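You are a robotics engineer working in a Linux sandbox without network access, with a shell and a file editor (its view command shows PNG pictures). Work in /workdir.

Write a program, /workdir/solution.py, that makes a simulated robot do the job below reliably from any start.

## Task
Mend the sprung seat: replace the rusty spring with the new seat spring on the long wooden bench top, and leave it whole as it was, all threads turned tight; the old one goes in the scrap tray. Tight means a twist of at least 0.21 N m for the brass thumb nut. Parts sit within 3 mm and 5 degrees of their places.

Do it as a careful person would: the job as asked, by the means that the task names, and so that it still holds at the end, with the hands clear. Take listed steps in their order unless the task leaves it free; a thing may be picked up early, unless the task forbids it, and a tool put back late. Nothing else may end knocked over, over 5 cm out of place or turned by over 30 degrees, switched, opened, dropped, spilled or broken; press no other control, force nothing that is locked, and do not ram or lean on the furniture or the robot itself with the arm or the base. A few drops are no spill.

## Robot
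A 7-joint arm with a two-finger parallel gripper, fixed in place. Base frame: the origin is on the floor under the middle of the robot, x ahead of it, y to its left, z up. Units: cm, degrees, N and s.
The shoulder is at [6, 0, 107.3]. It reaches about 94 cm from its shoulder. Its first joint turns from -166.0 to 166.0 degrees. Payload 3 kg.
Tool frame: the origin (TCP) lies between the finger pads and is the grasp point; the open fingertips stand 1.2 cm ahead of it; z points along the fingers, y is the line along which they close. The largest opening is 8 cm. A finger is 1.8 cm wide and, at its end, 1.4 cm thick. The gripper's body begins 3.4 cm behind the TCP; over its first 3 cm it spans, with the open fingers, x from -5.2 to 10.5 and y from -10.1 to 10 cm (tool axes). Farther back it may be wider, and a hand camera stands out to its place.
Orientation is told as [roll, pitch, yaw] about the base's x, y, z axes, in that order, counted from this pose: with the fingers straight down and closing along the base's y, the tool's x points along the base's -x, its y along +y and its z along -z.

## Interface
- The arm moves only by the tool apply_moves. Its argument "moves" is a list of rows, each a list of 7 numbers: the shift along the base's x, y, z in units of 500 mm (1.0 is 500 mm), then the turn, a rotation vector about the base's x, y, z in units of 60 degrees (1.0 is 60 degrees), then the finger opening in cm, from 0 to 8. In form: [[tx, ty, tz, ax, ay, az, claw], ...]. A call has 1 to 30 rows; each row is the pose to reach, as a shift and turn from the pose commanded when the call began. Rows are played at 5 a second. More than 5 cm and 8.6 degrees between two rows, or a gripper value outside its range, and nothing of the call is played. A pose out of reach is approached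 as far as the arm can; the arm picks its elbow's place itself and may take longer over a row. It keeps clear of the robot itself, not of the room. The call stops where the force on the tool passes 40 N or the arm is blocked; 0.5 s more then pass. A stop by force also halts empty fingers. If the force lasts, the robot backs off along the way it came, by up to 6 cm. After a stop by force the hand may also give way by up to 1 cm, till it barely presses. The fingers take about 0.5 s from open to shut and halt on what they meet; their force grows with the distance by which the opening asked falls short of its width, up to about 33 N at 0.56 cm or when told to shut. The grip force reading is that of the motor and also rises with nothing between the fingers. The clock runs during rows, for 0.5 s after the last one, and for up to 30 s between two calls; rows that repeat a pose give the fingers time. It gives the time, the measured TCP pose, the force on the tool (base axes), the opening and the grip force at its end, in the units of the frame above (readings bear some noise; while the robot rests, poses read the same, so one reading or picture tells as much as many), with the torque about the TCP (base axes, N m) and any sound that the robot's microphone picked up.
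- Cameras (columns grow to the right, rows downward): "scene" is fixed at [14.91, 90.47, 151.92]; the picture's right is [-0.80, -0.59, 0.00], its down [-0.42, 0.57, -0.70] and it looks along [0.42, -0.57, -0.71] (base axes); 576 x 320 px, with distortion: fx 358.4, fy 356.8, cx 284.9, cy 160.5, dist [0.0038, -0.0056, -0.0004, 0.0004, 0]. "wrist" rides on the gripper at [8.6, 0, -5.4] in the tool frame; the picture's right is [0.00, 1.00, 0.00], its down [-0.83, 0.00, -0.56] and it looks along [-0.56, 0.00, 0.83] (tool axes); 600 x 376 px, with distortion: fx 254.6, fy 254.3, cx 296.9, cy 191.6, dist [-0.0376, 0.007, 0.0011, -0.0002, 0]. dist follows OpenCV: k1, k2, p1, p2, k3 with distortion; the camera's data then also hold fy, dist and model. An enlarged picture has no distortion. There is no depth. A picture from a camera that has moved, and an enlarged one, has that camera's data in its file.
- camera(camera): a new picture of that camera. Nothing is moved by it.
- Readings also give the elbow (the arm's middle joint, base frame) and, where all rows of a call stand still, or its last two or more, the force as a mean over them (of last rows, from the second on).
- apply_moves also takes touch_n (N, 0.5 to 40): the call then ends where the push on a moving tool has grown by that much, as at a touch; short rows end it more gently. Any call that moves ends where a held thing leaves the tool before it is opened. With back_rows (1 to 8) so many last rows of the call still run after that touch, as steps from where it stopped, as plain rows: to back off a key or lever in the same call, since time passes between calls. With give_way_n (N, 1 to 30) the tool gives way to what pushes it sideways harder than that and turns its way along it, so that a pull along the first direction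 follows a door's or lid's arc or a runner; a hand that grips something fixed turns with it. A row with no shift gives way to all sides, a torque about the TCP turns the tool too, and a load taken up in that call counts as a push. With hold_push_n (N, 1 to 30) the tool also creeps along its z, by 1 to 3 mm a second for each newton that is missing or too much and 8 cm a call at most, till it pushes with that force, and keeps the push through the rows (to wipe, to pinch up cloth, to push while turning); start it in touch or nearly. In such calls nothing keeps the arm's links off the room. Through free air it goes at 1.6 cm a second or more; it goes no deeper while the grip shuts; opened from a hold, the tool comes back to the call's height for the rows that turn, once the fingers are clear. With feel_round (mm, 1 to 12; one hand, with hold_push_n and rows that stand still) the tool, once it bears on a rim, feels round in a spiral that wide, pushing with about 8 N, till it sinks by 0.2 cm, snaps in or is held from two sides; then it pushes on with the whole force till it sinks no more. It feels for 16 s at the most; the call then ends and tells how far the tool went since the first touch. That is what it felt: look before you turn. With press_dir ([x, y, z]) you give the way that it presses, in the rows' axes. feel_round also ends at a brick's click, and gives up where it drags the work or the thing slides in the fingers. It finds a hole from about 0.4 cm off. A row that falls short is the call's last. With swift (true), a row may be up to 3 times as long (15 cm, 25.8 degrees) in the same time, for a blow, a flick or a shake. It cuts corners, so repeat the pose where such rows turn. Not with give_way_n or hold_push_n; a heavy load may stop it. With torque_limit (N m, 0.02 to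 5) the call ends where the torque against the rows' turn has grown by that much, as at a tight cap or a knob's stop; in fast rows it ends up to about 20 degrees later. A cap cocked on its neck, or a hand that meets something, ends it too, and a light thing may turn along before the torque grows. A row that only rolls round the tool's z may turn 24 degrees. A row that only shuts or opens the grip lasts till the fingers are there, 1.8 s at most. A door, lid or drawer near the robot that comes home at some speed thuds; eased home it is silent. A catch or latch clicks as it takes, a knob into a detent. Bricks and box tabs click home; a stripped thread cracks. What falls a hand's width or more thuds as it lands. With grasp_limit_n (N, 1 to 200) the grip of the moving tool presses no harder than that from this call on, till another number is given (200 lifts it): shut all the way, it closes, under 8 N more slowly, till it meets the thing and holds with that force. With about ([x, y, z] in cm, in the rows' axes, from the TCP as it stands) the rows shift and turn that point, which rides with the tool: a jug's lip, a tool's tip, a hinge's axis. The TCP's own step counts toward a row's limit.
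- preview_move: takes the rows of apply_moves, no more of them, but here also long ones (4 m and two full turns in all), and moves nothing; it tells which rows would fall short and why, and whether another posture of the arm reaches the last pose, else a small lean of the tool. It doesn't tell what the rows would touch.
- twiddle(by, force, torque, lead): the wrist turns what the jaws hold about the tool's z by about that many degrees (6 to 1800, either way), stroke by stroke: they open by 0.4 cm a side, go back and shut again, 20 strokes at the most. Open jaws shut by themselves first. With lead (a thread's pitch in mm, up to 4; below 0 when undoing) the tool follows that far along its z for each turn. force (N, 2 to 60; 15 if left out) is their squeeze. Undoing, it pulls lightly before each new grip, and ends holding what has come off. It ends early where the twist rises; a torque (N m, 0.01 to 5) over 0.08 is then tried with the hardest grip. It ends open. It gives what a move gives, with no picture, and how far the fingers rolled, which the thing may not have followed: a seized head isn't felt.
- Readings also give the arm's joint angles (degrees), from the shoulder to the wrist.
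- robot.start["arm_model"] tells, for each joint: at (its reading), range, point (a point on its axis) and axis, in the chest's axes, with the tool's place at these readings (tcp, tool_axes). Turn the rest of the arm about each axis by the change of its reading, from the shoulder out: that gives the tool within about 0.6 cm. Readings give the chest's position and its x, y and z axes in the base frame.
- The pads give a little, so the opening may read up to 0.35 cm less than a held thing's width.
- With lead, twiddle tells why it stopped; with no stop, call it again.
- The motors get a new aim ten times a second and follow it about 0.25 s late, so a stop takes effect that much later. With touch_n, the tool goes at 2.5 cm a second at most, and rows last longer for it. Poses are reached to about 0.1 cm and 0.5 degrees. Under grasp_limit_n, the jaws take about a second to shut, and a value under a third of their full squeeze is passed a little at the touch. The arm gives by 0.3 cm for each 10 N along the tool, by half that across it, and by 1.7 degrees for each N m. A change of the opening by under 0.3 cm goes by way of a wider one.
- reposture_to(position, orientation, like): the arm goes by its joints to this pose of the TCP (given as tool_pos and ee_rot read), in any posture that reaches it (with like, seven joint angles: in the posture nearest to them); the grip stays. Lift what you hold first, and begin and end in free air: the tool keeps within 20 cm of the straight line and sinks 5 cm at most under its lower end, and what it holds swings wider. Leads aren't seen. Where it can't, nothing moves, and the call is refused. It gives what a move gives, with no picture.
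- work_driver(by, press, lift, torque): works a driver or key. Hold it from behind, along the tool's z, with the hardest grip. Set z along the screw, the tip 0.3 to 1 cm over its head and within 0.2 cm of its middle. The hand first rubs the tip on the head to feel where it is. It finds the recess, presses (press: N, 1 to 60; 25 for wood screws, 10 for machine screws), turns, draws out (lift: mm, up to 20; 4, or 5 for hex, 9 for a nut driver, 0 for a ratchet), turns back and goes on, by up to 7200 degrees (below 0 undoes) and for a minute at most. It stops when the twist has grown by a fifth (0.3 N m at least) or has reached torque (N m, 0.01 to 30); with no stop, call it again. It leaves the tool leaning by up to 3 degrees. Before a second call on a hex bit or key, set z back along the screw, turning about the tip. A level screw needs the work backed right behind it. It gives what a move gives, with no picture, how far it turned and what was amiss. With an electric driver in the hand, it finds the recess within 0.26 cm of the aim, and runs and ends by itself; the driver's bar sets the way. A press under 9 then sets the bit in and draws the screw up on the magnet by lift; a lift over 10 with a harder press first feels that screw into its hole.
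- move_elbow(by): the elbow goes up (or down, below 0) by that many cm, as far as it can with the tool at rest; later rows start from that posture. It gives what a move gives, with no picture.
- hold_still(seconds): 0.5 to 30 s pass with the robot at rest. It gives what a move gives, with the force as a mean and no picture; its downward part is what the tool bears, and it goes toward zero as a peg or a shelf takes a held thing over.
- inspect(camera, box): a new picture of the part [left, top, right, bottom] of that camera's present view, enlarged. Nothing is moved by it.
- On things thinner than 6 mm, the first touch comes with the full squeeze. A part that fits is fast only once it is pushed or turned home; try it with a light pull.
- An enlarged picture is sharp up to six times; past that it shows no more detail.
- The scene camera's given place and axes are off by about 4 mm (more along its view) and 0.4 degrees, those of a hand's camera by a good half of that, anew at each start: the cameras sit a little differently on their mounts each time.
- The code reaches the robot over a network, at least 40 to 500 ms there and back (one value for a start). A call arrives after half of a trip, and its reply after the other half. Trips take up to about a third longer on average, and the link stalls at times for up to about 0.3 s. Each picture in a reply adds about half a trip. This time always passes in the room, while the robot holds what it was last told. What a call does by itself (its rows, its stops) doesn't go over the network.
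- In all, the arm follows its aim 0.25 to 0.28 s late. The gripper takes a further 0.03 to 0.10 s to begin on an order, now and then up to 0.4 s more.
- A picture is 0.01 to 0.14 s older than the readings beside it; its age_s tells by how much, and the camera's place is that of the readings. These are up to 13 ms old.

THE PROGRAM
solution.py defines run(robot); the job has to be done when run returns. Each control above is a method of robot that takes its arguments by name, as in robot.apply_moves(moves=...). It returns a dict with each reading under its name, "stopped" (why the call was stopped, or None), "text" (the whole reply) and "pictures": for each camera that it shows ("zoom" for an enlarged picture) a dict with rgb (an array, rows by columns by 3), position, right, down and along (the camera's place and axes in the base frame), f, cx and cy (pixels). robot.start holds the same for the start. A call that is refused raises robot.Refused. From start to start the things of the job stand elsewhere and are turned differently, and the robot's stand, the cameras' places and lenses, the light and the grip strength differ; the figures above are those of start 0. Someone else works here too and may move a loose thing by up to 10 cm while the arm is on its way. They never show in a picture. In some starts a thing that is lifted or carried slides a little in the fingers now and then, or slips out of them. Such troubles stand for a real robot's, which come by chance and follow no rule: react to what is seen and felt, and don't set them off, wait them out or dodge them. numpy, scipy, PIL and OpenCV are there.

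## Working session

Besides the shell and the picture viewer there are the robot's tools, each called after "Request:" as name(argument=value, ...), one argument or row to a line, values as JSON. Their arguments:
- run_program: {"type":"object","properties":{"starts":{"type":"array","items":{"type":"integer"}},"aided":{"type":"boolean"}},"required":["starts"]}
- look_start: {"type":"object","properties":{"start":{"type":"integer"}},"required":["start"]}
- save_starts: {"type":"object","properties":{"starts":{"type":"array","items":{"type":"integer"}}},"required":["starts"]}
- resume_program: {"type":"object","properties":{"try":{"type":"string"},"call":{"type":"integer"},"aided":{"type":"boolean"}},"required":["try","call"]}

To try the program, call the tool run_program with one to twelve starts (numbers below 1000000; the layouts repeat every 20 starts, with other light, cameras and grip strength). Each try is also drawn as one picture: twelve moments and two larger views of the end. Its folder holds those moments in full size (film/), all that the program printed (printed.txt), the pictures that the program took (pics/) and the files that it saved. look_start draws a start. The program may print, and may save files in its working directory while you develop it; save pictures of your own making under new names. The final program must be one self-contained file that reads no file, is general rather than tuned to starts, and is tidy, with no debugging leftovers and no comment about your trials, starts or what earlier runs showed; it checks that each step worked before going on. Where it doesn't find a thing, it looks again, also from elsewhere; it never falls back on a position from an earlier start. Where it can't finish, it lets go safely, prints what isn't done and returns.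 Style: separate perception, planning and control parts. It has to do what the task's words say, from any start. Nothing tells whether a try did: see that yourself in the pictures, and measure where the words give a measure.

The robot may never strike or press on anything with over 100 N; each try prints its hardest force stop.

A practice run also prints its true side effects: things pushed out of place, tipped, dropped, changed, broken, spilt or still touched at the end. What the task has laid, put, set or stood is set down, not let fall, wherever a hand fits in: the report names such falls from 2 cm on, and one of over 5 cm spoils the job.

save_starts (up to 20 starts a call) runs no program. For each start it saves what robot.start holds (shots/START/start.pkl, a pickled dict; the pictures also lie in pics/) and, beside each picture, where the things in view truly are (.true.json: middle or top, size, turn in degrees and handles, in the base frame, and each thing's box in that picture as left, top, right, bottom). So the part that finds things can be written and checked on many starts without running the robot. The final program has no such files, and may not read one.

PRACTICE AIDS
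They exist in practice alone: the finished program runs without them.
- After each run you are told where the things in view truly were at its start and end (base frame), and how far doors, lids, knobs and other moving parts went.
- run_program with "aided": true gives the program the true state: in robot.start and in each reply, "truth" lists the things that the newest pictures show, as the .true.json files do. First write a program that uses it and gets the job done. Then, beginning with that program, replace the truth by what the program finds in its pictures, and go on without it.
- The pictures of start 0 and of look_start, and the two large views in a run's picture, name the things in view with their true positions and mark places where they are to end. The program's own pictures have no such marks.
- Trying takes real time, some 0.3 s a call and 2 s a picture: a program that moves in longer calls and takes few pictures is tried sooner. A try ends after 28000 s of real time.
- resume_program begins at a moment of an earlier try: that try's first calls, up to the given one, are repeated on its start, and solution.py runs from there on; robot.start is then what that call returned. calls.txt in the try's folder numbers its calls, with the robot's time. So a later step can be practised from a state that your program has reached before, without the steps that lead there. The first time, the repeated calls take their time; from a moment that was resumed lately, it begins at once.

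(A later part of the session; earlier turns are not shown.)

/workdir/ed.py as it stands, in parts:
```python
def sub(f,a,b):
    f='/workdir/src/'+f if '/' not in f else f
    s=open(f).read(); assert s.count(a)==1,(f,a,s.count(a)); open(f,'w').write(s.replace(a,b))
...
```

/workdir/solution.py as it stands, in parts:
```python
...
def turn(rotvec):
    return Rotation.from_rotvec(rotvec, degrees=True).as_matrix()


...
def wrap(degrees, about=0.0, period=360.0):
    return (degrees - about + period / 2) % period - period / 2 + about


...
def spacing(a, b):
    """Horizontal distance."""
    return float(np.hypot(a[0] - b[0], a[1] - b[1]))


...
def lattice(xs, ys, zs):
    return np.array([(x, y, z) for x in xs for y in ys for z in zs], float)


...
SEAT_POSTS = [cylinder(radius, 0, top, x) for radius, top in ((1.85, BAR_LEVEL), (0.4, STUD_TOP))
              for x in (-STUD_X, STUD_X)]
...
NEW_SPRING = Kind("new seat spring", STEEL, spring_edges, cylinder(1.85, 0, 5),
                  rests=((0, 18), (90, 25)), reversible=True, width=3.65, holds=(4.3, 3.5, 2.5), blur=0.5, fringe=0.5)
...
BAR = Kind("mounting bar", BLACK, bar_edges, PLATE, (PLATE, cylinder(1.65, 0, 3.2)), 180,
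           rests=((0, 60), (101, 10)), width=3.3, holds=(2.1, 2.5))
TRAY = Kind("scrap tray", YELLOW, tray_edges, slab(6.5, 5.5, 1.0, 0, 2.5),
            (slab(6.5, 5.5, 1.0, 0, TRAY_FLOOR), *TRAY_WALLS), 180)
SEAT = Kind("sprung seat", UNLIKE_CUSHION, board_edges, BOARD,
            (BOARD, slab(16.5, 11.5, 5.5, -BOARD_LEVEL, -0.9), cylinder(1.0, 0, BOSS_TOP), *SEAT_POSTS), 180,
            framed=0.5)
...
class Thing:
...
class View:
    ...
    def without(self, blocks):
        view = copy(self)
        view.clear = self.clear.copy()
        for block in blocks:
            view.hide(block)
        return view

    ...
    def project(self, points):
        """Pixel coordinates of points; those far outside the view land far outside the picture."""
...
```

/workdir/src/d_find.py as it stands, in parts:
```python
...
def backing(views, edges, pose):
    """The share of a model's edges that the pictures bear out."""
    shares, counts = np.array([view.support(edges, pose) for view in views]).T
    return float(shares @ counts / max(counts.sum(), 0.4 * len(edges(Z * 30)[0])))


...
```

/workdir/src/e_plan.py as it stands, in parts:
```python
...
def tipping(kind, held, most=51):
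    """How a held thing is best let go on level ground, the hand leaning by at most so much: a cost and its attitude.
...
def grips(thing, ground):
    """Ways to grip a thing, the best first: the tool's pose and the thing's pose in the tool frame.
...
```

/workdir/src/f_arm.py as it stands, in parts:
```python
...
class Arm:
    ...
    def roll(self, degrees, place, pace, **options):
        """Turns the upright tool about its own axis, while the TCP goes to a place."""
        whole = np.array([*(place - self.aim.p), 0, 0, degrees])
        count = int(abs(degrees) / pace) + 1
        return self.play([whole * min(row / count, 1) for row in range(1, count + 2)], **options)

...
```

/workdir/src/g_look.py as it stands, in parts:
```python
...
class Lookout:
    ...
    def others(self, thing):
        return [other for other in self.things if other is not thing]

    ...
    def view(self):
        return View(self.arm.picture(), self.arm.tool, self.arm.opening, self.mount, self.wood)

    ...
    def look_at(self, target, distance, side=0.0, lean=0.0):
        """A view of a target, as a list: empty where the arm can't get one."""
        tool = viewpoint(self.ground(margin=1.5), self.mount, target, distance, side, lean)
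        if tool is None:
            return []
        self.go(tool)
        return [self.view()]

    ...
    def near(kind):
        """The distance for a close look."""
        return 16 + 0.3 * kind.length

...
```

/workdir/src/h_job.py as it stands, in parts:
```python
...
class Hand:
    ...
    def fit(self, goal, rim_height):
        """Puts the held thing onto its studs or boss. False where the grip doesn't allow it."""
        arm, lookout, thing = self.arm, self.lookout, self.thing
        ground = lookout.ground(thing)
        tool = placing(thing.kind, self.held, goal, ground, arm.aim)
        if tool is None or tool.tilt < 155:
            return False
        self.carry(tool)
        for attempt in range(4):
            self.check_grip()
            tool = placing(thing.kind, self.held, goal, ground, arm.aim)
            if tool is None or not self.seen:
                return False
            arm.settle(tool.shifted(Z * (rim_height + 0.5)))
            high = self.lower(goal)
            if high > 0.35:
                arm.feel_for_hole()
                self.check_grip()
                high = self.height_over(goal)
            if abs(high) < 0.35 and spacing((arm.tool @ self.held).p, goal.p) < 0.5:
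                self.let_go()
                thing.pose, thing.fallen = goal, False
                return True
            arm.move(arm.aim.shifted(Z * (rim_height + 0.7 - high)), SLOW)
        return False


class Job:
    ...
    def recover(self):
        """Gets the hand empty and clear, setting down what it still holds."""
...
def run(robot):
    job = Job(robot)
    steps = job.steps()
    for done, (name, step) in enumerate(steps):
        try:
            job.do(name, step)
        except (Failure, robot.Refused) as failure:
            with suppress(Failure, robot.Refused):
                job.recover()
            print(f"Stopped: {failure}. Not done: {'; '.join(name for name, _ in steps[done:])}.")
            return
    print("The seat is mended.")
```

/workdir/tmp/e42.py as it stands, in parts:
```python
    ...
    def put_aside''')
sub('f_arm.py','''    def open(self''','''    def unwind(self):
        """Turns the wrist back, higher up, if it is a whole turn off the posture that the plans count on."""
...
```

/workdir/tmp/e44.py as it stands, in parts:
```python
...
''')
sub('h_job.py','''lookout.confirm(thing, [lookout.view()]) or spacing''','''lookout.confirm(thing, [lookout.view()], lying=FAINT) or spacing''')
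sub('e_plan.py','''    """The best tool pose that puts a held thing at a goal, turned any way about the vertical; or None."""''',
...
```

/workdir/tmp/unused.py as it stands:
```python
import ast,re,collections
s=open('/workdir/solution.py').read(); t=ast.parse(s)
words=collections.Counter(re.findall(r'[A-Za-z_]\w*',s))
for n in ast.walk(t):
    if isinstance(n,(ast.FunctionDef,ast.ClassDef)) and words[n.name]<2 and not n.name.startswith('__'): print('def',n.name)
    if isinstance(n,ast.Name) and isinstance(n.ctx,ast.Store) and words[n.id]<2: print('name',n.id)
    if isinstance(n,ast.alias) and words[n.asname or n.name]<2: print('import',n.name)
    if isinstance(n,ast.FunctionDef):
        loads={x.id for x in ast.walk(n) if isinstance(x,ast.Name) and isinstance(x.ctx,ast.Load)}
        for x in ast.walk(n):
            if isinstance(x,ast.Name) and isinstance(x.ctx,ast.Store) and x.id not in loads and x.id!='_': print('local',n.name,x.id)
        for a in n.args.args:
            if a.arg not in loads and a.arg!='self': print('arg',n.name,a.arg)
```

```bash
cd /workdir; cat src/d_find.py src/e_plan.py
```

```text
def outline_match(view, mask, kind, attitudes, spots, margin=0.3):
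    """For a thing at each of many spots: how far its colour ends at its outline, up to 1."""
    attitudes = np.broadcast_to(attitudes, (len(spots), 3, 3))
    body = kind.body @ attitudes.transpose(0, 2, 1)
    sight = unit(spots + attitudes @ kind.middle - view.camera.p)
    across = unit(np.cross(sight, view.camera.R[:, 1]))[:, None]
    up = np.cross(sight[:, None], across)
    a = np.linspace(0, 2 * np.pi, 20, endpoint=False)[None, :, None]
    outermost = np.argmax((np.cos(a) * across + np.sin(a) * up) @ body.transpose(0, 2, 1), 2)
    corners = spots[:, None] + np.take_along_axis(body, outermost[..., None], 1)
    normals = np.cos(a + np.pi / 20) * across + np.sin(a + np.pi / 20) * up
    margin += 0.01 * kind.length
    sides = np.roll(corners, -1, 1) - corners
    lengths = np.linalg.norm(np.cross(sides, sight[:, None]), axis=2)
    contrast, seen = 0, 0
    for share in (1 / 6, 1 / 2, 5 / 6):
        inner, outer = (view.project(corners + share * sides + way * normals) for way in (-margin - kind.fringe, margin))
        weight = lengths * view.sees(inner) * view.sees(outer)
        contrast = contrast + np.sum(weight * (view.sample(mask, inner) - view.sample(mask, outer)), 1)
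        seen = seen + weight.sum(1)
    return contrast / np.maximum(seen, 0.7 * 3 * lengths.sum(1))


def colour_match(view, mask, kind, attitude, spots):
    """As outline_match, but a bar on its side mirrors the bench: only its tube and its upper edge are black."""
    if kind is not BAR or attitude[2, 2] > 0.3:
        return outline_match(view, mask, kind, attitude, spots)

    def share(image, xs, y, zs):
        points = lattice(xs, (y * np.sign(attitude[2, 1]),), zs) @ attitude.T
        return view.sample(image, view.project(spots[:, None] + points)).mean(1)
    ridge = share(cv2.dilate(mask, np.ones((7, 7))), np.linspace(-11, 11, 12), 2.2, (0.25,))
    tube, beside = share(mask, (-0.8, 0, 0.8), 1.4, (1.4, 2.4)), share(mask, (-9, -6, -3, 3, 6, 9), 1.4, (2.4,))
    return ridge * (tube - beside)


def backing(views, edges, pose):
    """The share of a model's edges that the pictures bear out."""
    shares, counts = np.array([view.support(edges, pose) for view in views]).T
    return float(shares @ counts / max(counts.sum(), 0.4 * len(edges(Z * 30)[0])))


def likeness(views, kind, pose):
    """How well the pictures show a thing at a pose, by colour and by edges, up to 1."""
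    colour = [colour_match(view, view.patches(kind.colour), kind, pose.R, pose.p[None])[0] for view in views]
    return float(np.sqrt(max(0, *colour) / kind.framed * backing(views, kind.edges, pose)))


def refine(views, kind, pose, spans=(6, 4, 2.5, 1.5)):
    """Fits a thing that rests on a level surface. One close view from low down doesn't fix its distance."""
    yaw = 8 if kind.period or 30 < pose.tilt < 150 else 0
    sight = pose(kind.middle) - views[0].camera.p
    low = len(views) == 1 and np.linalg.norm(sight) < 16 and angle(sight, -Z) > 62
    freedom = (0.05, 0.6, 0.2, 0, 0, yaw) if low else (0.6, 0.6, 0, 0, 0, yaw)
    return fit_pose(views, kind.edges, pose, freedom, turn(Z * heading(sight)), spans)


def snap(view, kind, pose):
    """Moves a roughly placed thing onto the edges in a picture."""
    steps = np.arange(-12, 13) / 8 if kind.period else np.arange(-8, 9) / 12
    shifts, best = lattice(steps, steps, (0,)), []
    for yaw in range(-4, 5) if kind.period else range(-12, 13, 4) if 30 < pose.tilt < 150 else (0,):
        turned = Pose(pose(kind.middle), turn(Z * yaw) @ pose.R) @ Pose(-kind.middle)
        match = edge_match(view, kind.edges, turned, shifts)
        best.append((match.max(), turned.shifted(shifts[match.argmax()])))
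    return max(best, key=lambda entry: entry[0])[1]


def attitudes(kind, fallen):
    """The ways in which a thing may rest."""
    return [turn(Z * yaw) @ turn(X * tilt) for tilt, _ in kind.rests if fallen or not tilt
            for yaw in range(0, 360 if tilt else 180, 5 if kind.period else 20 if tilt == 90 else 360)]


def upended(kind, pose):
    return pose @ Pose(2 * kind.middle, turn(X * 180))


def nearest_twin(kind, pose, last):
    """Of a pose and the one that looks the same end for end, that which is turned least from the last."""
    return max(pose, pose @ Pose(R=turn(Z * kind.period)), key=lambda twin: twin.R[:, 0] @ last.R[:, 0])


def resting(kind, pose, ground):
    """The pose into which a thing falls on level ground."""
    tilt, _ = min(kind.rests, key=lambda rest: abs(rest[0] - pose.tilt) / rest[1])
    attitude = turn(unit(np.cross(Z, pose.axis)) * (tilt - pose.tilt)) @ pose.R
    middle = pose(kind.middle)
    return Pose(at_height(middle - attitude @ kind.middle, ground(middle) + kind.depth(attitude)), attitude)


def search(view, kind, ground, near, radius, fallen=False):
    """Poses, the likeliest first, at which a picture may show a thing resting on the ground."""
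    mask, steps = view.patches(kind.colour), np.arange(-radius, radius, 0.35 + 0.02 * kind.length)
    cells = np.stack(np.meshgrid(steps, steps, [0.0]), -1).reshape(-1, 3)
    cells = cells[np.linalg.norm(cells, axis=1) < radius] + flat(near)
    cells[:, 2] = ground(cells)
    probes = kind.body[::len(kind.body) // 10] - kind.middle
    probes -= 0.5 * unit(probes)
    found, widened = [], cv2.dilate(mask, np.ones((7, 7)))
    for attitude in attitudes(kind, fallen):
        spots = cells - flat(attitude @ kind.middle) + Z * kind.depth(attitude)
        inside = view.project(spots[:, None] + (probes + kind.middle) @ attitude.T)
        spots = spots[view.sample(widened, inside).mean(1) > 0.35]
        if len(spots):
            match = colour_match(view, mask, kind, attitude, spots)
            found += [(match[i], Pose(spots[i], attitude)) for i in np.argsort(-match)[:40] if match[i] > 0.25]
    poses = []
    for _, pose in sorted(found, key=lambda entry: -entry[0]):
        alike = [other for other in poses if spacing(pose(kind.middle), other(kind.middle)) < 2.0]
        if len(poses) < 8 and all(angle(pose.axis, other.axis) > 30 for other in alike):
            poses.append(pose)
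    return [refine([view], kind, snap(view, kind, pose)) for pose in poses]


def tumbled(views, kind, near):
    """Poses, any way up and at any height, in which a thing near a place fits its colour in several views."""
    random, masks = np.random.default_rng(0), [view.patches(kind.colour) for view in views]
    turns = Rotation.from_quat(random.normal(size=(6000, 4))).as_matrix()
    middles = near + random.normal(size=(6000, 3)) * (1.5 + 0.05 * kind.length)
    for keep, stride in zip((150, 100, 70, 50, 35, 25, 18, 12, 12), 1.5 * 0.72 ** np.arange(9)):
        softened = [cv2.GaussianBlur(mask, (0, 0), 6 * stride) for mask in masks]
        match = sum(outline_match(view, mask, kind, turns, middles - turns @ kind.middle, max(0.5 * stride, 0.2))
                    for view, mask in zip(views, softened)).reshape(-1, 20)
        best = (20 * np.arange(len(match)) + match.argmax(1))[np.argsort(-match.max(1))[:keep]]
        poses = [Pose(middles[i] - turns[i] @ kind.middle, turns[i]) for i in best]
        jitter = random.normal(size=(20 * keep, 6)) * stride * (np.arange(20 * keep)[:, None] % 20 > 0)
        middles = np.repeat(middles[best], 20, 0) + 0.6 * jitter[:, :3]
        turns = np.repeat(turns[best], 20, 0) @ turn(jitter[:, 3:] * (20, 60 / kind.length ** 0.7, 60 / kind.length ** 0.7))
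    distinct = [pose for i, pose in enumerate(poses) if not any(
        8 > min(angle(pose.axis, other.axis), angle(pose.axis, -other.axis)) and
        np.linalg.norm(pose(kind.middle) - other(kind.middle)) < 0.5 for other in poses[:i])][:5]
    twins = [twin for pose in distinct for twin in (pose, upended(kind, pose)) if twin.tilt < sum(kind.rests[-1])]
    return [fit_pose(views, kind.edges, twin, (0.5, 0.5, 0.5, 8, 8, 8)) for twin in twins]


def spot_seat(view):
    """The whole seat, from two brass nuts at the studs' distance with the cushion round them."""
    _, _, stats, centres = cv2.connectedComponentsWithStats((view.mask(BRASS) > 0.5).astype(np.uint8))
    blobs = [i for i in np.argsort(-stats[:, cv2.CC_STAT_AREA])[:25] if i and stats[i, cv2.CC_STAT_AREA] > 20]
    if len(blobs) < 2:
        return None
    board, guesses = view.mask(SEAT.colour), []
    for a, b in combinations([ray / -ray[2] for ray in view.rays(centres[blobs]) if ray[2] < -0.2], 2):
        depth = 2 * STUD_X / np.linalg.norm(a - b)
        pose = Pose(view.camera.p + depth * (a + b) / 2 - Z * (NUT_LEVEL + 1), turn(Z * heading(a - b)))
        if 10 < depth < 70:
            guesses.append((outline_match(view, board, SEAT, pose.R, pose.p[None])[0], pose))
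    for match, pose in sorted(guesses, key=lambda entry: -entry[0])[:3]:
        pose = fit_pose([view], whole_seat_edges, pose, (1, 1, 1, 0, 0, 3))
        if match > 0.2 and backing([view], whole_seat_edges, pose) > 0.5:
            return pose
    return None


def edge_match(view, edges, pose, shifts):
    """For a model at each of many shifts: how strong the picture's edges are along its own."""
    points, tangents = edges(pose.inverse()(view.camera.p))
    along = unit(view.project(pose(points + 0.02 * tangents)) - view.project(pose(points)))
    pixels, across = view.project(pose(points) + shifts[:, None]), 1.5 * along[:, ::-1] * (1, -1)
    a, b = view.sample(view.rgb, pixels + across), view.sample(view.rgb, pixels - across)
    contrast = np.linalg.norm(a - b, axis=2) / ((a + b).mean(2) / 2 + 25)
    seen = view.sees(pixels + across) & view.sees(pixels - across)
    return np.sum(np.tanh(contrast / 0.35) * seen, 1) / np.maximum(seen.sum(1), 0.6 * len(points))


def see_in_hand(view, kind, expected, tilts=()):
    """A held thing's pose in the tool frame and how well the picture backs it.

    It can only move between the pads. At each of the tilts it is also sought well away from
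    where it was; a slide straight down counts as the likeliest.
    """
    tool, before = view.tool, view.tool @ expected

    def oddness(shifts, degrees):
        return 0.1 * np.linalg.norm(shifts * (1, 1, 0), axis=-1) + 0.1 * np.maximum(shifts[..., 2], 0) + degrees / 120
    shifts = lattice(np.arange(-1.6, 1.7, 0.1), (0,), np.arange(-1.0, 2.3, 0.1)) @ tool.R.T
    seeds = [before]
    for degrees in tilts:
        pose = tool @ Pose(R=turn(Y * degrees)) @ expected
        match = edge_match(view, kind.edges, pose, shifts) - oddness(shifts, 0) / 2
        seeds += [pose.shifted(shifts[np.argmax(match)])]
    freedom = (0.4, 0.05, 0.4, 0.5, 3, 3 if kind.period else 0.5)
    fits = [fit_pose([view], kind.edges, seed, freedom, tool.R, (5, 3, 2, 2)) for seed in seeds]
    shares = np.array([view.support(kind.edges, fit, 1.6)[0] for fit in fits])
    odd = [oddness(fit(Z * kind.grip) - before(Z * kind.grip), angle(fit.axis, before.axis)) for fit in fits]
    best = np.argmax(shares - odd)
    return tool.inverse() @ fits[best], float(shares[best])


def slide(view, kind, first, last):
    """The move between two sightings in the hand: straight down, if that explains them."""
    middle, up = first(kind.middle), Z @ view.tool.R
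    sight = unit(middle - view.tool.inverse()(view.camera.p))
    across = up - sight * (up @ sight)
    drop = Pose(up * (across @ (last(kind.middle) - middle)) / (across @ across + 0.02))
    if np.linalg.norm(last(kind.body) - drop(first(kind.body)), axis=1).max() < kind.blur:
        return drop
    return last @ first.inverse()


class Terrain:
    """The height of whatever stands round the seat, on a grid."""

    CELL, SPAN = 0.5, 70
    LEVELS = (30, 22, 16, 12, 9, 7, 5.5, 4, 3, 2, 1, 0)

    def __init__(self, centre, bench):
        steps = np.arange(-self.SPAN, self.SPAN, self.CELL)
        self.bench = bench
        self.cells = np.stack(np.meshgrid(steps, steps, [0.0], indexing="ij"), -1)[:, :, 0] + at_height(centre, bench)
        self.clutter = np.full(self.cells.shape[:2], float(self.LEVELS[0]), np.float32)
        self.seen = np.zeros(self.clutter.shape, bool)

    def carve(self, view):
        """Wherever the camera sees bare wood, the space in front of it is empty."""
        around = cv2.medianBlur(view.rgb.astype(np.uint8), 21).astype(np.float32)
        plain = np.abs(view.rgb - around).max(2) < 0.17 * around.max(2) + 3
        wood = cv2.erode((view.mask(WOOD) > 0.5) * plain * view.clear, np.ones((5, 5)))
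        _, labels, stats, _ = cv2.connectedComponentsWithStats(wood.astype(np.uint8))
        wood *= stats[labels, cv2.CC_STAT_AREA] > 0.03 * wood.size
        for level in self.LEVELS:
            pixels = view.project(self.cells + Z * level)
            self.clutter[(view.sample(wood, pixels) > 0.5) & (self.clutter > level)] = level
        self.seen |= view.sees(pixels)

    def index(self, points):
        steps = np.rint((np.asarray(points)[..., :2] - self.cells[0, 0, :2]) / self.CELL)
        return np.clip(steps, 0, len(self.cells) - 1).astype(np.int32)

    def stamp(self, thing):
        """A thing's heights over the bench."""
        heights = np.zeros_like(self.clutter)
        for points in sorted(map(thing.pose, thing.kind.solids), key=lambda block: block[:, 2].max()):
            cv2.fillConvexPoly(heights, cv2.convexHull(self.index(points)[:, ::-1].copy()),
                               points[:, 2].max() - self.bench)
        return heights

    def explain(self, thing):
        """Takes a known thing out of the clutter."""
        self.clutter[ndimage.distance_transform_edt(self.stamp(thing) <= 0) < 2.0 / self.CELL] = 0

    def heaps(self):
        """The clutter's heights; where its top wasn't seen, it is taken to rise steeply."""
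        inside = cv2.distanceTransform(np.uint8(self.clutter * self.seen > 0), cv2.DIST_L2, 3) * self.CELL
        return np.minimum(self.clutter * self.seen, 2 + 4 * inside)

    def ground(self, things, margin=0.0, overlook=0.0):
        """A function that gives the height under points: all widened by a margin, the clutter lower by overlook."""
        heights = np.max([self.heaps() - overlook] + [self.stamp(thing) for thing in things], 0)
        size = 2 * int(round(margin / self.CELL)) + 1
        heights = self.bench + cv2.dilate(heights, cv2.getStructuringElement(cv2.MORPH_ELLIPSE, (size, size)))
        return lambda points: heights[tuple(np.moveaxis(self.index(points), -1, 0))]

    def room(self, things):
        """A function that gives how far points lie from anything but bare bench."""
        bare = np.max([self.clutter] + [self.stamp(thing) for thing in things], 0) <= 0
        distances = ndimage.distance_transform_edt(bare) * self.CELL
        return lambda points: distances[tuple(np.moveaxis(self.index(points), -1, 0))]


# ======================================================================================
# Planning
# ======================================================================================

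SHOULDER = np.array([6.0, 0.0, 107.3])
UPPER_ARM, FOREARM = 32.66, 39.27   # from the elbow to the shoulder and to the middle of the wrist
UPPER_BEND, FORE_BEND = 14.6, 12.1  # between these lines and the axes of the third and fifth joint
WRIST_BACK, WRIST_ASIDE = 20.7, 8.8  # from the TCP to the middle of the wrist
JOINT_RANGE = np.array([(-140, -80, -90, 38, -70, -8, -192), (140, 90, 90, 170, 70, 160, 102)])
NEAREST = 24.0                      # the TCP keeps this far from the shoulder's column
ROLL_RANGE = (-100.0, 190.0)        # the upright tool's yaw, counted from the arm's bearing
FINGERS_DOWN = np.diag([-1.0, 1.0, -1.0])
FINGERTIP = 1.2                     # ahead of the TCP
APPROACH = 5.0                      # the hand comes in and draws back this far along its fingers
OPEN_BY = 1.8                       # the jaws open this much wider than a thing


def bearing(point):
    return heading(point - SHOULDER)


def stance(tool):
    """A tool pose as x, y, z, its lean about x and y, and its yaw within the wrist's range."""
    lean = swing(-Z, tool.axis)
    yaw = heading((lean.T @ tool.R @ FINGERS_DOWN)[:, 0])
    return np.array([*tool.p, *rotvec(lean)[:2], wrap(yaw, bearing(tool.p) + np.mean(ROLL_RANGE))])


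def tool_pose(values):
    return Pose(values[:3], turn([*values[3:5], 0]) @ turn(Z * values[5]) @ FINGERS_DOWN)


def aimed(place, yaw, lean=0.0):
    """A tool pose with the fingers leaning away from the robot."""
    return tool_pose([*place, *(turn(Z * bearing(place)) @ Y * -lean)[:2], yaw])


def posture(places, turns):
    """The joint angles that give tool places and orientations with the elbow up, and the middle of the wrist."""
    def between(a, b, axis):
        return np.arctan2(np.sum(np.cross(a, b) * axis, -1), np.sum(a * b, -1))

    def corner(side, other, reach):
        return np.arccos(np.clip((side ** 2 + reach ** 2 - other ** 2) / (2 * side * reach), -1, 1))
    axis, fore = turns[..., 2], (places - SHOULDER) * (1, 1, 0)
    for _ in range(4):
        hinge = unit(np.cross(fore, axis))
        hinge *= np.sign(np.sum(hinge * np.cross(Z, places - SHOULDER), -1, keepdims=True))
        aside = np.cross(axis, hinge)
        way = places - WRIST_BACK * axis - WRIST_ASIDE * aside - SHOULDER
        reach, outward = np.linalg.norm(way, axis=-1), unit(way * (1, 1, 0))
        rise = np.arcsin(way[..., 2] / reach)
        upper = rise + corner(UPPER_ARM, FOREARM, reach) + np.radians(UPPER_BEND)
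        lower = rise - corner(FOREARM, UPPER_ARM, reach) - np.radians(FORE_BEND)
        fore = outward * np.cos(lower)[..., None] + Z * np.sin(lower)[..., None]
    roll = wrap(between(aside, -turns[..., 0], axis), -np.pi / 4, 2 * np.pi)
    angles = [between(X, outward, Z), np.pi / 2 - upper, 0 * rise, upper - lower,
              between(np.cross(Z, outward), hinge, fore), between(fore, axis, hinge), roll]
    return np.degrees(np.stack(angles, -1)), way + SHOULDER


def slack(places, turns):
    """How far within the arm's easy reach tool places and orientations lie; below 0 outside it.

    A leaning tool keeps well out of line with the forearm, where the wrist would flip over.
    """
    joints = posture(places, turns)[0]
    joints[..., 5] -= np.minimum(np.degrees(np.arccos(np.clip(-turns[..., 2, 2], -1, 1))), 28)
    return np.minimum(np.minimum(joints - JOINT_RANGE[0], JOINT_RANGE[1] - joints).min(-1),
                      np.linalg.norm((places - SHOULDER)[..., :2], axis=-1) - NEAREST)


def awkwardness(tool):
    """A cost for holding the tool at a pose; infinite where the arm can't."""
    values, spare = stance(tool), slack(tool.p, tool.R)
    if spare < 0:
        return np.inf
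    return abs(values[5]) / 45 + np.linalg.norm(values[3:5]) / 2.5 + max(0.0, 12 - spare) / 4


def hand_points(opening):
    """Points on the underside of the hand, in the tool frame."""
    fingers = [lattice((-half, half), (side * (opening / 2 + out),), (z,)) for side in (-1, 1)
               for half, out, z in ((0.9, 0, 1.2), (0.9, 1.4, 1.2), (1.0, 1.7, -1.3), (1.3, 2.6, -2.1), (1.5, 3.5, -2.9))]
    body = [lattice((-half, 0, half), np.linspace(-10.2, 10.2, 14), (z,)) for half, z in ((2.4, -3.4), (3.3, -6.4))]
    boxes = [lattice(xs, (-2.4, 0, 2.4), (z,))
             for xs, z in (((-5.2, -3.8), -3.9), ((5, 7, 9, 10.5), -4.2), ((-5.5, 12), -7))]
    return np.concatenate([*fingers, *body, *boxes, lattice((-4, 4), np.linspace(-10, 10, 7), (-10,))])


def headroom(ground, tool, opening):
    """How far the hand and the wrist stay over the ground, at a pose and on the way in to it."""
    wrist = posture(tool.p, tool.R)[1] + lattice((-6, -2, 2, 6), (-6, -2, 2, 6), (-7,))
    points = np.concatenate([tool(hand_points(opening)), wrist])
    points = points - np.linspace(0, APPROACH, 5)[:, None, None] * tool.axis
    return float(np.min(points[..., 2] - ground(points)))


def viewpoint(ground, mount, target, distance, side=0.0, lean=0.0):
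    """A tool pose from which the camera looks at a target, or None."""
    for farther, more_lean in product((0, 4, 9, 15), (0, 15, -15, 30, -30, -45)):
        R = aimed(target, bearing(target) + side, lean + more_lean).R
        tool = Pose(target - R @ (mount.p + (distance + farther) * mount.axis), R)
        tool = tool.shifted(Z * max(0.0, 3 - headroom(ground, tool, 8)))
        if awkwardness(tool) < np.inf:
            return tool
    return None


def route(ground, start, goal, points, clearance, load=None):
    """Stances from over start to over goal that keep points clear of the ground.

    With a load (its points in the tool frame), the way stays low and over level ground.
    """
    first, last = stance(start), stance(goal)
    share = np.linspace(0, 1, 41)
    line = first + share[:, None] * (last - first)
    turns = np.array([tool_pose(values).R for values in line])
    points = points if load is None else np.concatenate([points, load])
    offsets = np.einsum("nij,mj->nmi", turns, points)
    middle, detours = (first[:2] + last[:2]) / 2, np.arange(-24, 25, 4 if load is not None else 12)
    best = (np.inf, None)
    for via in middle + lattice(detours, detours, (0,))[:, :2]:
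        corners = np.array([first[:2], via, last[:2]])
        marks = np.cumsum([0, *np.linalg.norm(np.diff(corners, axis=0), axis=1) + 1e-6])
        way, path = share * marks[-1], line.copy()
        path[:, 0], path[:, 1] = (np.interp(way, marks, column) for column in corners.T)
        under = ground(path[:, None, :3] + offsets)
        need = np.max(under - offsets[..., 2], 1) + clearance
        heights = np.max(need - 1.5 * np.maximum(np.abs(way[:, None] - way) - 1.2, 0), 1)
        path[:, 2] = np.maximum(heights, line[:, 2]) if load is None else heights
        cost = marks[-1] + np.abs(np.diff([first[2], *path[:, 2], last[2]])).sum()
        if load is not None:
            under = under[:, -len(load):]
            drop = path[:, 2] + offsets[:, -len(load):, 2].min(1) - under.min(1)
            cost += marks[-1] * np.mean(0.5 * drop + 3 * (np.ptp(under, axis=1) > 0.6))
        cost += 100 * max(0, -slack(path[:, :3], turns).min())
        if cost < best[0]:
            best = (cost, path)
    return best[1]


def tipping(kind, held, most=51):
    """How a held thing is best let go on level ground, the hand leaning by at most so much: a cost and its attitude.

    What is let go tipped falls to the nearest of its rests. The more upright that one is, the better.
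    """
    tilts, hand = np.arange(-180, 180, 2), held.inverse()
    turns = turn(unit(flat(held.R[1])) * tilts[:, None])
    room = np.min(turns[:, 2] @ hand(hand_points(kind.width + OPEN_BY)).T, 1) + kind.depth(turns)
    lean = np.degrees(np.arccos(np.clip(-turns[:, 2] @ hand.axis, -1, 1)))
    costs = np.full(len(tilts), np.inf)
    for rest, span in kind.rests:
        off = abs(abs(tilts) - rest) / span
        fits = (off <= 1) & (room > 0.15) & (lean < most)
        costs[fits] = (rest + 20 * off ** 2 + np.maximum(lean - 25, 0) ** 2 / 60)[fits]
    return costs.min(), turns[costs.argmin()]


def grips(thing, ground):
    """Ways to grip a thing, the best first: the tool's pose and the thing's pose in the tool frame.

    Of a thing that lies, those come first from which it can be set down the most upright.
    """
    kind, lying, ways = thing.kind, thing.pose.tilt > 20, []
    poses = [thing.pose, upended(kind, thing.pose)] if lying and kind.reversible else [thing.pose]
    holds = kind.holds[1:] if lying else kind.holds[:1]
    for pose, spin in product(poses, range(0, 360, 90 if kind.period else 10)):
        closing = (pose.R if kind.period else swing(Z, pose.axis)) @ turn(Z * spin) @ X
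        for lean, hold, back in product(range(-48, 49, 6), holds, (0, 0.3, 0.6)) if abs(closing[2]) < 0.45 else ():
            along = turn(closing * lean) @ unit(closing * closing[2] - Z)
            tool = Pose(pose(Z * hold) - back * along, np.stack([np.cross(closing, along), closing, along], 1))
            room, held = headroom(ground, tool, kind.width + OPEN_BY), tool.inverse() @ pose
            if room > 0.2:
                cost = awkwardness(tool) + 10 * back - 6 * min(room, 0.3 * kind.grip)
                cost += 2 * tipping(kind, held)[0] if lying else angle(-along, pose.axis) / 2
                ways.append((cost + (10 if kind.period and spin % 180 else 0), tool, held))
    return [(tool, held) for cost, tool, held in sorted(ways, key=lambda way: way[0]) if cost < np.inf]


def placing(kind, held, goal, ground, now):
    """The best tool pose that puts a held thing at a goal, or None.

    A round thing may be turned any way about the vertical, the bar end for end only if need be.
    """
    middle, ways = goal(kind.middle), []
    for spin in range(0, 360, kind.period or 10):
        tool = Pose(middle, turn(Z * spin)) @ goal.shifted(-middle) @ held.inverse()
        cost = awkwardness(tool) + abs(stance(tool)[5] - stance(now)[5]) / 90 + 12 * (0 < spin == kind.period)
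        if cost < np.inf and headroom(ground, tool, kind.width + OPEN_BY) > 0.05:
            ways.append((cost, tool))
    return min(ways, key=lambda way: way[0])[1] if ways else None


def parking_spots(kind, room, bench, now, seat):
    """Poses on the bare bench, the best first: roomy, in easy reach and near."""
    steps = np.arange(-46, 47, 2.0)
    cells = lattice(steps, steps, (0,)) + at_height(seat.p, bench)
    away = np.linalg.norm((cells - SHOULDER)[:, :2], axis=1)
    costs = (np.linalg.norm(cells - at_height(now.p, bench), axis=1) + 0.5 * np.linalg.norm(cells - seat.p, axis=1)
             + 3 * np.maximum(38 - away, 0) + 3 * np.maximum(away - 68, 0))
    spots = []
    for yaw in (0, 25, -25, 50, -50, 90) if kind.period else (0,):
        attitude = turn(Z * (seat.yaw + yaw))
        free = room(cells[:, None] + kind.bulk[kind.bulk[:, 2] == 0] @ attitude.T).min(1)
        total = costs + abs(yaw) / 8 - 2.5 * np.minimum(free, 5)
        spots += [(total[i], Pose(cells[i], attitude)) for i in np.flatnonzero(free > 2.5)]
    return [pose for _, pose in sorted(spots, key=lambda spot: spot[0])[:400]]


def parking(kind, held, spots, ground, now):
    """The first of the spots that leaves room to set a thing down and to grip it afresh, with the tool's pose."""
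    def roomy(spot):
        fresh = [aimed(spot(Z * kind.grip), spot.yaw + 90 + yaw) for yaw in ((0,) if kind.period else (0, -40, 40))]
        return all(awkwardness(tool) < 3 and headroom(ground, tool, kind.width + OPEN_BY) > 0.25 for tool in fresh)

    def hopeful(tool, spot, cost):
        rested = resting(kind, tool @ held, lambda _: spot.p[2])
        return rested.tilt < 10 or any(tipping(kind, then)[0] < cost - 40 for _, then in grips(Thing(kind, rested), ground)[:1])
    spots = sorted(spots, key=roomy, reverse=True)
    for most in (51, 36, 18):
        cost, attitude = tipping(kind, held, most)
        for spot in spots[:20] + spots[20::15] if cost < np.inf else ():
            goal = spot @ Pose(Z * kind.depth(attitude) - flat(attitude @ kind.middle), attitude)
            tool = placing(kind, held, goal, ground, now)
            if tool is not None and hopeful(tool, spot, cost):
                return goal, tool
    raise Mishap("there is no room to set it down")
```

```bash
cd /workdir; cat src/g_look.py
```

```text
# ======================================================================================
# Looking about: where the things are
# ======================================================================================

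SURE = 0.53         # the likeness from which a thing counts as seen
LIKELY = 0.42       # from which it is worth a closer look, or counts as still lying where it fell
FAINT = 0.25        # from which it is worth a closer look after a fall


class Lookout:
    """Takes the hand camera round, and keeps what is known of the bench."""

    def __init__(self, arm):
        self.arm = arm
        self.mount = arm.tool.inverse() @ camera_pose(arm.robot.start["pictures"]["wrist"])
        self.wood = self.terrain = self.seat = None
        self.things = []

    def others(self, thing):
        return [other for other in self.things if other is not thing]

    def ground(self, without=None, margin=1.0, overlook=0.0):
        return self.terrain.ground(self.others(without), margin, overlook)

    def support(self, thing):
        """The ground on which a thing may rest: the bench, and the bigger things."""
        bigger = [other for other in self.things if other.kind.length > thing.kind.length]
        return self.terrain.ground(bigger, overlook=np.inf)

    def on_seat(self, x, level):
        return self.seat.pose @ Pose((x, 0, level))

    def view(self):
        return View(self.arm.picture(), self.arm.tool, self.arm.opening, self.mount, self.wood)

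    def go(self, tool):
        """Takes the empty hand to a pose, well over everything on the way."""
        path = route(self.ground(margin=1.5), self.arm.aim, tool, hand_points(self.arm.claw), 2.5)
        self.arm.travel([*path, stance(tool)], BRISK)

    def look_at(self, target, distance, side=0.0, lean=0.0):
        """A view of a target, as a list: empty where the arm can't get one."""
        tool = viewpoint(self.ground(margin=1.5), self.mount, target, distance, side, lean)
        if tool is None:
            return []
        self.go(tool)
        return [self.view()]

    def sweep(self):
        """Views from high up, across all that the arm reaches."""
        for away, side in product((42, 58), (15, 45, -15, 75, -45)):
            tool = aimed(SHOULDER + turn(Z * side) @ X * away + Z * 6, side)
            here = stance(self.arm.aim)
            self.arm.travel([here + np.eye(6)[2] * max(0, tool.p[2] - here[2]), stance(tool)], BRISK)
            yield self.view()

    def survey(self):
        """Finds the seat, learns from it how the camera sits on the hand, and maps the bench."""
        self.arm.open(8.0)
        for first in self.sweep():
            pose = spot_seat(first)
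            if pose is not None:
                break
        else:
            raise Failure("the seat wasn't found")
        pose = Pose(pose.p, turn(Z * wrap(pose.yaw, bearing(pose.p) - 90, 180)))
        self.wood, self.seat = first.wood, Thing(SEAT, pose)
        self.bar = Thing(BAR, self.on_seat(0, BAR_LEVEL))
        self.things = [self.seat, self.bar]
        self.terrain = Terrain(pose.p, pose.p[2] - BOARD_LEVEL)
        views = []
        for distance, side, lean in ((30, 0, 0), (21, -20, 20), (21, -75, 0), (20, -15, 0), (21, 60, 0), (24, 150, 0)):
            views += self.look_at(pose(Z * 3), distance, side, lean)
        self.mount, self.seat.pose = fit_mount(views, self.mount, whole_seat_edges, pose)
        self.mount, pose = fit_mount(views, self.mount, whole_seat_edges, self.seat.pose, self.feel_board_height())
        if backing(views, whole_seat_edges, pose) < 0.55:
            raise Mishap("the views of the seat don't agree")
        self.seat.pose, self.bar.pose = pose, pose @ Pose(Z * BAR_LEVEL)
        self.nuts = [Thing(NUT, self.on_seat(x, NUT_LEVEL)) for x in (-STUD_X, STUD_X)]
        self.rusty = Thing(RUSTY_SPRING, pose)
        self.things += [*self.nuts, self.rusty]
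        self.terrain = Terrain(pose.p, pose.p[2] - BOARD_LEVEL)
        for x in (-26, 26):
            views += self.look_at(pose((x, -6, -BOARD_LEVEL)), 40)
        for view in views:
            self.terrain.carve(view)
        self.terrain.explain(self.seat)
        self.spring, self.tray = (self.discover(kind, views[-2:]) for kind in (NEW_SPRING, TRAY))

    def feel_board_height(self):
        """The height of the seat's board, from touching the bar with the fingertips on both sides of a nut."""
        arm, seat = self.arm, self.seat.pose
        tool = aimed(seat((-STUD_X, 0, NUT_LEVEL + FINGERTIP)), seat.yaw + 90)
        arm.claw = NUT.width + OPEN_BY
        self.go(tool.shifted(Z * APPROACH))
        if not arm.feel_to(tool.shifted(Z), SLOW) or arm.feel_to(tool.shifted(-Z), CREEP):
            raise Mishap("the bar isn't felt where it is seen")
        height = arm.tool.p[2] - FINGERTIP - NUT_LEVEL
        arm.move(tool.shifted(Z * APPROACH), STEADY)
        arm.claw = 8.0
        return height

    def discover(self, kind, views):
        thing = Thing(kind, self.seat.pose)
        if not self.pursue(thing, views, 55):
            self.hunt(thing, fallen=False)
        self.things.append(thing)
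        self.terrain.explain(thing)
        return thing

    def sifted(self, view, thing, place):
        """A view of a place without the known things that stand in front of it, or that look like the thing."""
        blocks = [(other.kind.colour[:2] == thing.kind.colour[:2], other.pose(block)) for other in self.others(thing)
                  for block in other.kind.solids if other.kind not in (SEAT, TRAY)]
        blocks += [(thing.kind in (NEW_SPRING, BAR), self.seat.pose(post)) for post in SEAT_POSTS if thing.kind is not SEAT]
        return view.without(block for alike, block in blocks if alike or block[:, 2].max() > place[2] + 1 and
                            np.linalg.norm(block - view.camera.p, axis=1).min() < np.linalg.norm(place - view.camera.p) - 3)

    def homes(self, thing):
        """The free places on the seat where a thing of its kind slips over a stud or the boss."""
        places = {NUT: [(x, NUT_LEVEL + THREAD_LENGTH) for x in (-STUD_X, STUD_X)], BAR: [(0, BAR_LEVEL)],
                  NEW_SPRING: [(0, 0)], RUSTY_SPRING: [(0, 0)]}.get(thing.kind, [])
        poses = [self.on_seat(*place) for place in places]
        return [pose for pose in poses if all(spacing(other.pose.p, pose.p) > 1 for other in self.others(thing)
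                                              if other.kind.body is thing.kind.body)]

    def landing(self, thing, pose):
        """Where a thing most likely comes to rest when it is let go at a pose."""
        homes = [home for home in self.homes(thing) if spacing(home.p, pose.p) < 0.7]
        return homes[0] if homes else resting(thing.kind, pose, self.support(thing))

    def confirm(self, thing, views, pose=None, lying=LIKELY):
        """Whether views show a thing at or very near a pose (else its last); notes where exactly."""
        if not views:
            return False
        pose = pose or thing.pose
        views = [self.sifted(view, thing, pose(thing.kind.middle)) for view in views]
        fit = refine(views, thing.kind, pose)
        seen = likeness(views, thing.kind, fit) > (lying if fit.tilt > 10 and len(views) == 1 else SURE)
        if seen:
            thing.pose, thing.fallen = nearest_twin(thing.kind, fit, thing.pose), False
        return seen

    def candidates(self, thing, view, near, radius, fallen):
        """The poses at which a view may show a thing, each with its likeness."""
        kind = thing.kind
        poses = search(self.sifted(view, thing, near), kind, self.support(thing), near, radius, fallen)
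        return [(likeness([self.sifted(view, thing, pose(kind.middle))], kind, pose), pose)
                for pose in poses + self.homes(thing)]

    def best_pose(self, thing, views, guess, fallen):
        """The pose near a guess that fits several views best; one in which it rests counts for more."""
        kind, place = thing.kind, guess(thing.kind.middle)
        sifted = [self.sifted(view, thing, place) for view in views]
        free = tumbled(sifted, kind, place) if fallen else []
        level = [guess] + [resting(kind, pose, self.support(thing)) for pose in free]
        level += [pose for view in views for _, pose in self.candidates(thing, view, place, 3, fallen)]
        rated = [(pose, 0) for pose in free] + [(refine(sifted, kind, pose), 0.08) for pose in level]
        return max(rated, key=lambda entry: likeness(sifted, kind, entry[0]) + entry[1])[0]

    def pursue(self, thing, views, radius, fallen=False):
        """Searches views for a thing, and looks from three sides at what may be it."""
        kind = thing.kind
        found = [entry for view in views for entry in self.candidates(thing, view, thing.middle, radius, fallen)]
        for score, guess in sorted(found, key=lambda entry: -entry[0])[:3]:
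            if score > (FAINT if fallen else LIKELY):
                closer = [view for side in (-75, 75, 0) for view in self.look_at(guess(kind.middle), self.near(kind), side)]
                if len(closer) > 1 and self.confirm(thing, closer, self.best_pose(thing, closer, guess, fallen)):
                    return True
        return False

    def hunt(self, thing, fallen):
        """Searches round a thing's last place from several sides, then the whole bench."""
        last = at_height(thing.middle, self.terrain.bench + 3)
        for distance, side in ((30, 0), (30, 80), (32, -80), (34, 160)):
            if self.pursue(thing, self.look_at(last, distance, side), 22, fallen):
                return
        if not any(self.pursue(thing, [view], 65, fallen) for view in self.sweep()):
            raise Failure(f"the {thing.kind.name} wasn't found")

    @staticmethod
    def near(kind):
        """The distance for a close look."""
        return 16 + 0.3 * kind.length

    def locate(self, thing):
        """Finds a loose thing, which may have been moved or have fallen."""
        if thing.fallen or not self.confirm(thing, self.look_at(thing.middle, self.near(thing.kind))):
            self.hunt(thing, fallen=thing is not self.tray)

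    def seat_in_place(self, view):
        views = [view.without(thing.pose(block) for thing in self.others(self.seat) for block in thing.kind.solids)]
        pose = self.seat.pose
        fit = refine(views, SEAT, pose)
        return backing(views, board_edges, fit) > 0.45 and spacing(fit.p, pose.p) < 0.25 and abs(wrap(fit.yaw - pose.yaw)) < 1

    def locate_seat(self):
        """Makes sure of the seat's place; what stands on it moves with it."""
        before = self.seat.pose
        views = self.look_at(before(Z * 3), 24)
        if views and self.seat_in_place(views[0]):
            return
        riders = [thing for thing in self.others(self.seat)
                  if np.all(np.abs(before.inverse()(thing.middle)[:2]) < (15, 10))]
        if not self.confirm(self.seat, views):
            self.hunt(self.seat, fallen=False)
        views = [view for side in (-60, 0, 60) for view in self.look_at(self.seat.pose(Z * 3), 22, side)]
        self.seat.pose = refine(views, SEAT, self.seat.pose)
        for thing in riders:
            thing.pose = self.seat.pose @ before.inverse() @ thing.pose
```

```bash
cd /workdir; cat > tmp/e45.py <<'EOF'
import sys; sys.path.insert(0,'/workdir')
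from ed import *
sub('f_arm.py','''        """Turns the upright tool about its own axis, while the TCP goes to a place."""
        whole = np.array([*(place - self.aim.p), 0, 0, degrees])''','''        """Turns the tool about its own axis, anticlockwise seen from above, while the TCP goes to a place."""
        whole = np.append(place - self.aim.p, -self.aim.axis * degrees)''')
sub('h_job.py','for attempt in range(4):','for _ in range(4):')
sub('h_job.py','''        except (Failure, robot.Refused) as failure:
            with suppress(Failure, robot.Refused):
                job.recover()''','''        except Exception as failure:
            with suppress(Exception):
                job.recover()''')
sub('d_find.py','''        inner, outer = (view.project(corners + share * sides + way * normals) for way in (-margin - kind.fringe, margin))
''','''        points = corners + share * sides
        inner, outer = (view.project(points + way * normals) for way in (-margin - kind.fringe, margin))
''')
sub('d_find.py','''        turns = np.repeat(turns[best], 20, 0) @ turn(jitter[:, 3:] * (20, 60 / kind.length ** 0.7, 60 / kind.length ** 0.7))
''','''        turns = np.repeat(turns[best], 20, 0) @ turn(jitter[:, 3:] * (20, crosswise, crosswise))
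''')
sub('d_find.py','''    middles = near + random.normal(size=(6000, 3)) * (1.5 + 0.05 * kind.length)
''','''    middles = near + random.normal(size=(6000, 3)) * (1.5 + 0.05 * kind.length)
    crosswise = 60 / kind.length ** 0.7     # a long thing is turned in smaller steps across its length
''')
sub('e_plan.py','''    fingers = [lattice((-half, half), (side * (opening / 2 + out),), (z,)) for side in (-1, 1)
               for half, out, z in ((0.9, 0, 1.2), (0.9, 1.4, 1.2), (1.0, 1.7, -1.3), (1.3, 2.6, -2.1), (1.5, 3.5, -2.9))]
''','''    sections = ((0.9, 0, 1.2), (0.9, 1.4, 1.2), (1.0, 1.7, -1.3), (1.3, 2.6, -2.1), (1.5, 3.5, -2.9))
    fingers = [lattice((-half, half), (side * (opening / 2 + out),), (z,))
               for side in (-1, 1) for half, out, z in sections]
''')
sub('e_plan.py','''        return rested.tilt < 10 or any(tipping(kind, then)[0] < cost - 40 for _, then in grips(Thing(kind, rested), ground)[:1])
''','''        return rested.tilt < 10 or any(tipping(kind, then)[0] < cost - 40
                                       for _, then in grips(Thing(kind, rested), ground)[:1])
''')
sub('g_look.py','''        blocks = [(other.kind.colour[:2] == thing.kind.colour[:2], other.pose(block)) for other in self.others(thing)
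                  for block in other.kind.solids if other.kind not in (SEAT, TRAY)]
        blocks += [(thing.kind in (NEW_SPRING, BAR), self.seat.pose(post)) for post in SEAT_POSTS if thing.kind is not SEAT]
        return view.without(block for alike, block in blocks if alike or block[:, 2].max() > place[2] + 1 and
                            np.linalg.norm(block - view.camera.p, axis=1).min() < np.linalg.norm(place - view.camera.p) - 3)
''','''        def in_front(block):
            nearest = np.linalg.norm(block - view.camera.p, axis=1).min()
            return block[:, 2].max() > place[2] + 1 and nearest < np.linalg.norm(place - view.camera.p) - 3
        blocks = [(other.kind.colour[:2] == thing.kind.colour[:2], other.pose(block)) for other in self.others(thing)
                  for block in other.kind.solids if other.kind not in (SEAT, TRAY)]
        if thing.kind is not SEAT:
            blocks += [(thing.kind in (NEW_SPRING, BAR), self.seat.pose(post)) for post in SEAT_POSTS]
        return view.without(block for alike, block in blocks if alike or in_front(block))
''')
sub('g_look.py','''                closer = [view for side in (-75, 75, 0) for view in self.look_at(guess(kind.middle), self.near(kind), side)]
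''','''                place = guess(kind.middle)
                closer = [view for side in (-75, 75, 0) for view in self.look_at(place, self.near(kind), side)]
''')
sub('g_look.py','''        return backing(views, board_edges, fit) > 0.45 and spacing(fit.p, pose.p) < 0.25 and abs(wrap(fit.yaw - pose.yaw)) < 1
''','''        unmoved = spacing(fit.p, pose.p) < 0.25 and abs(wrap(fit.yaw - pose.yaw)) < 1
        return unmoved and backing(views, board_edges, fit) > 0.45
''')
EOF
python tmp/e45.py && ./build.sh final && awk 'length>120{print FILENAME": "FNR}' solution.py; python tmp/unused.py; grep -n "truth\|open(\|pickle\|print(" solution.py
```

```text
1683 solution.py
def run
1119:    def open(self, opening):
1189:        self.arm.open(8.0)
1445:            arm.open(thing.kind.width + OPEN_BY)
1447:            arm.open(min(8.0, arm.opening + OPEN_BY))
1526:                print(f"{name}: {mishap}")
1595:            arm.open(NUT.width + 1.3)
1681:            print(f"Stopped: {failure}. Not done: {'; '.join(name for name, _ in steps[done:])}.")
1683:    print("The seat is mended.")
```

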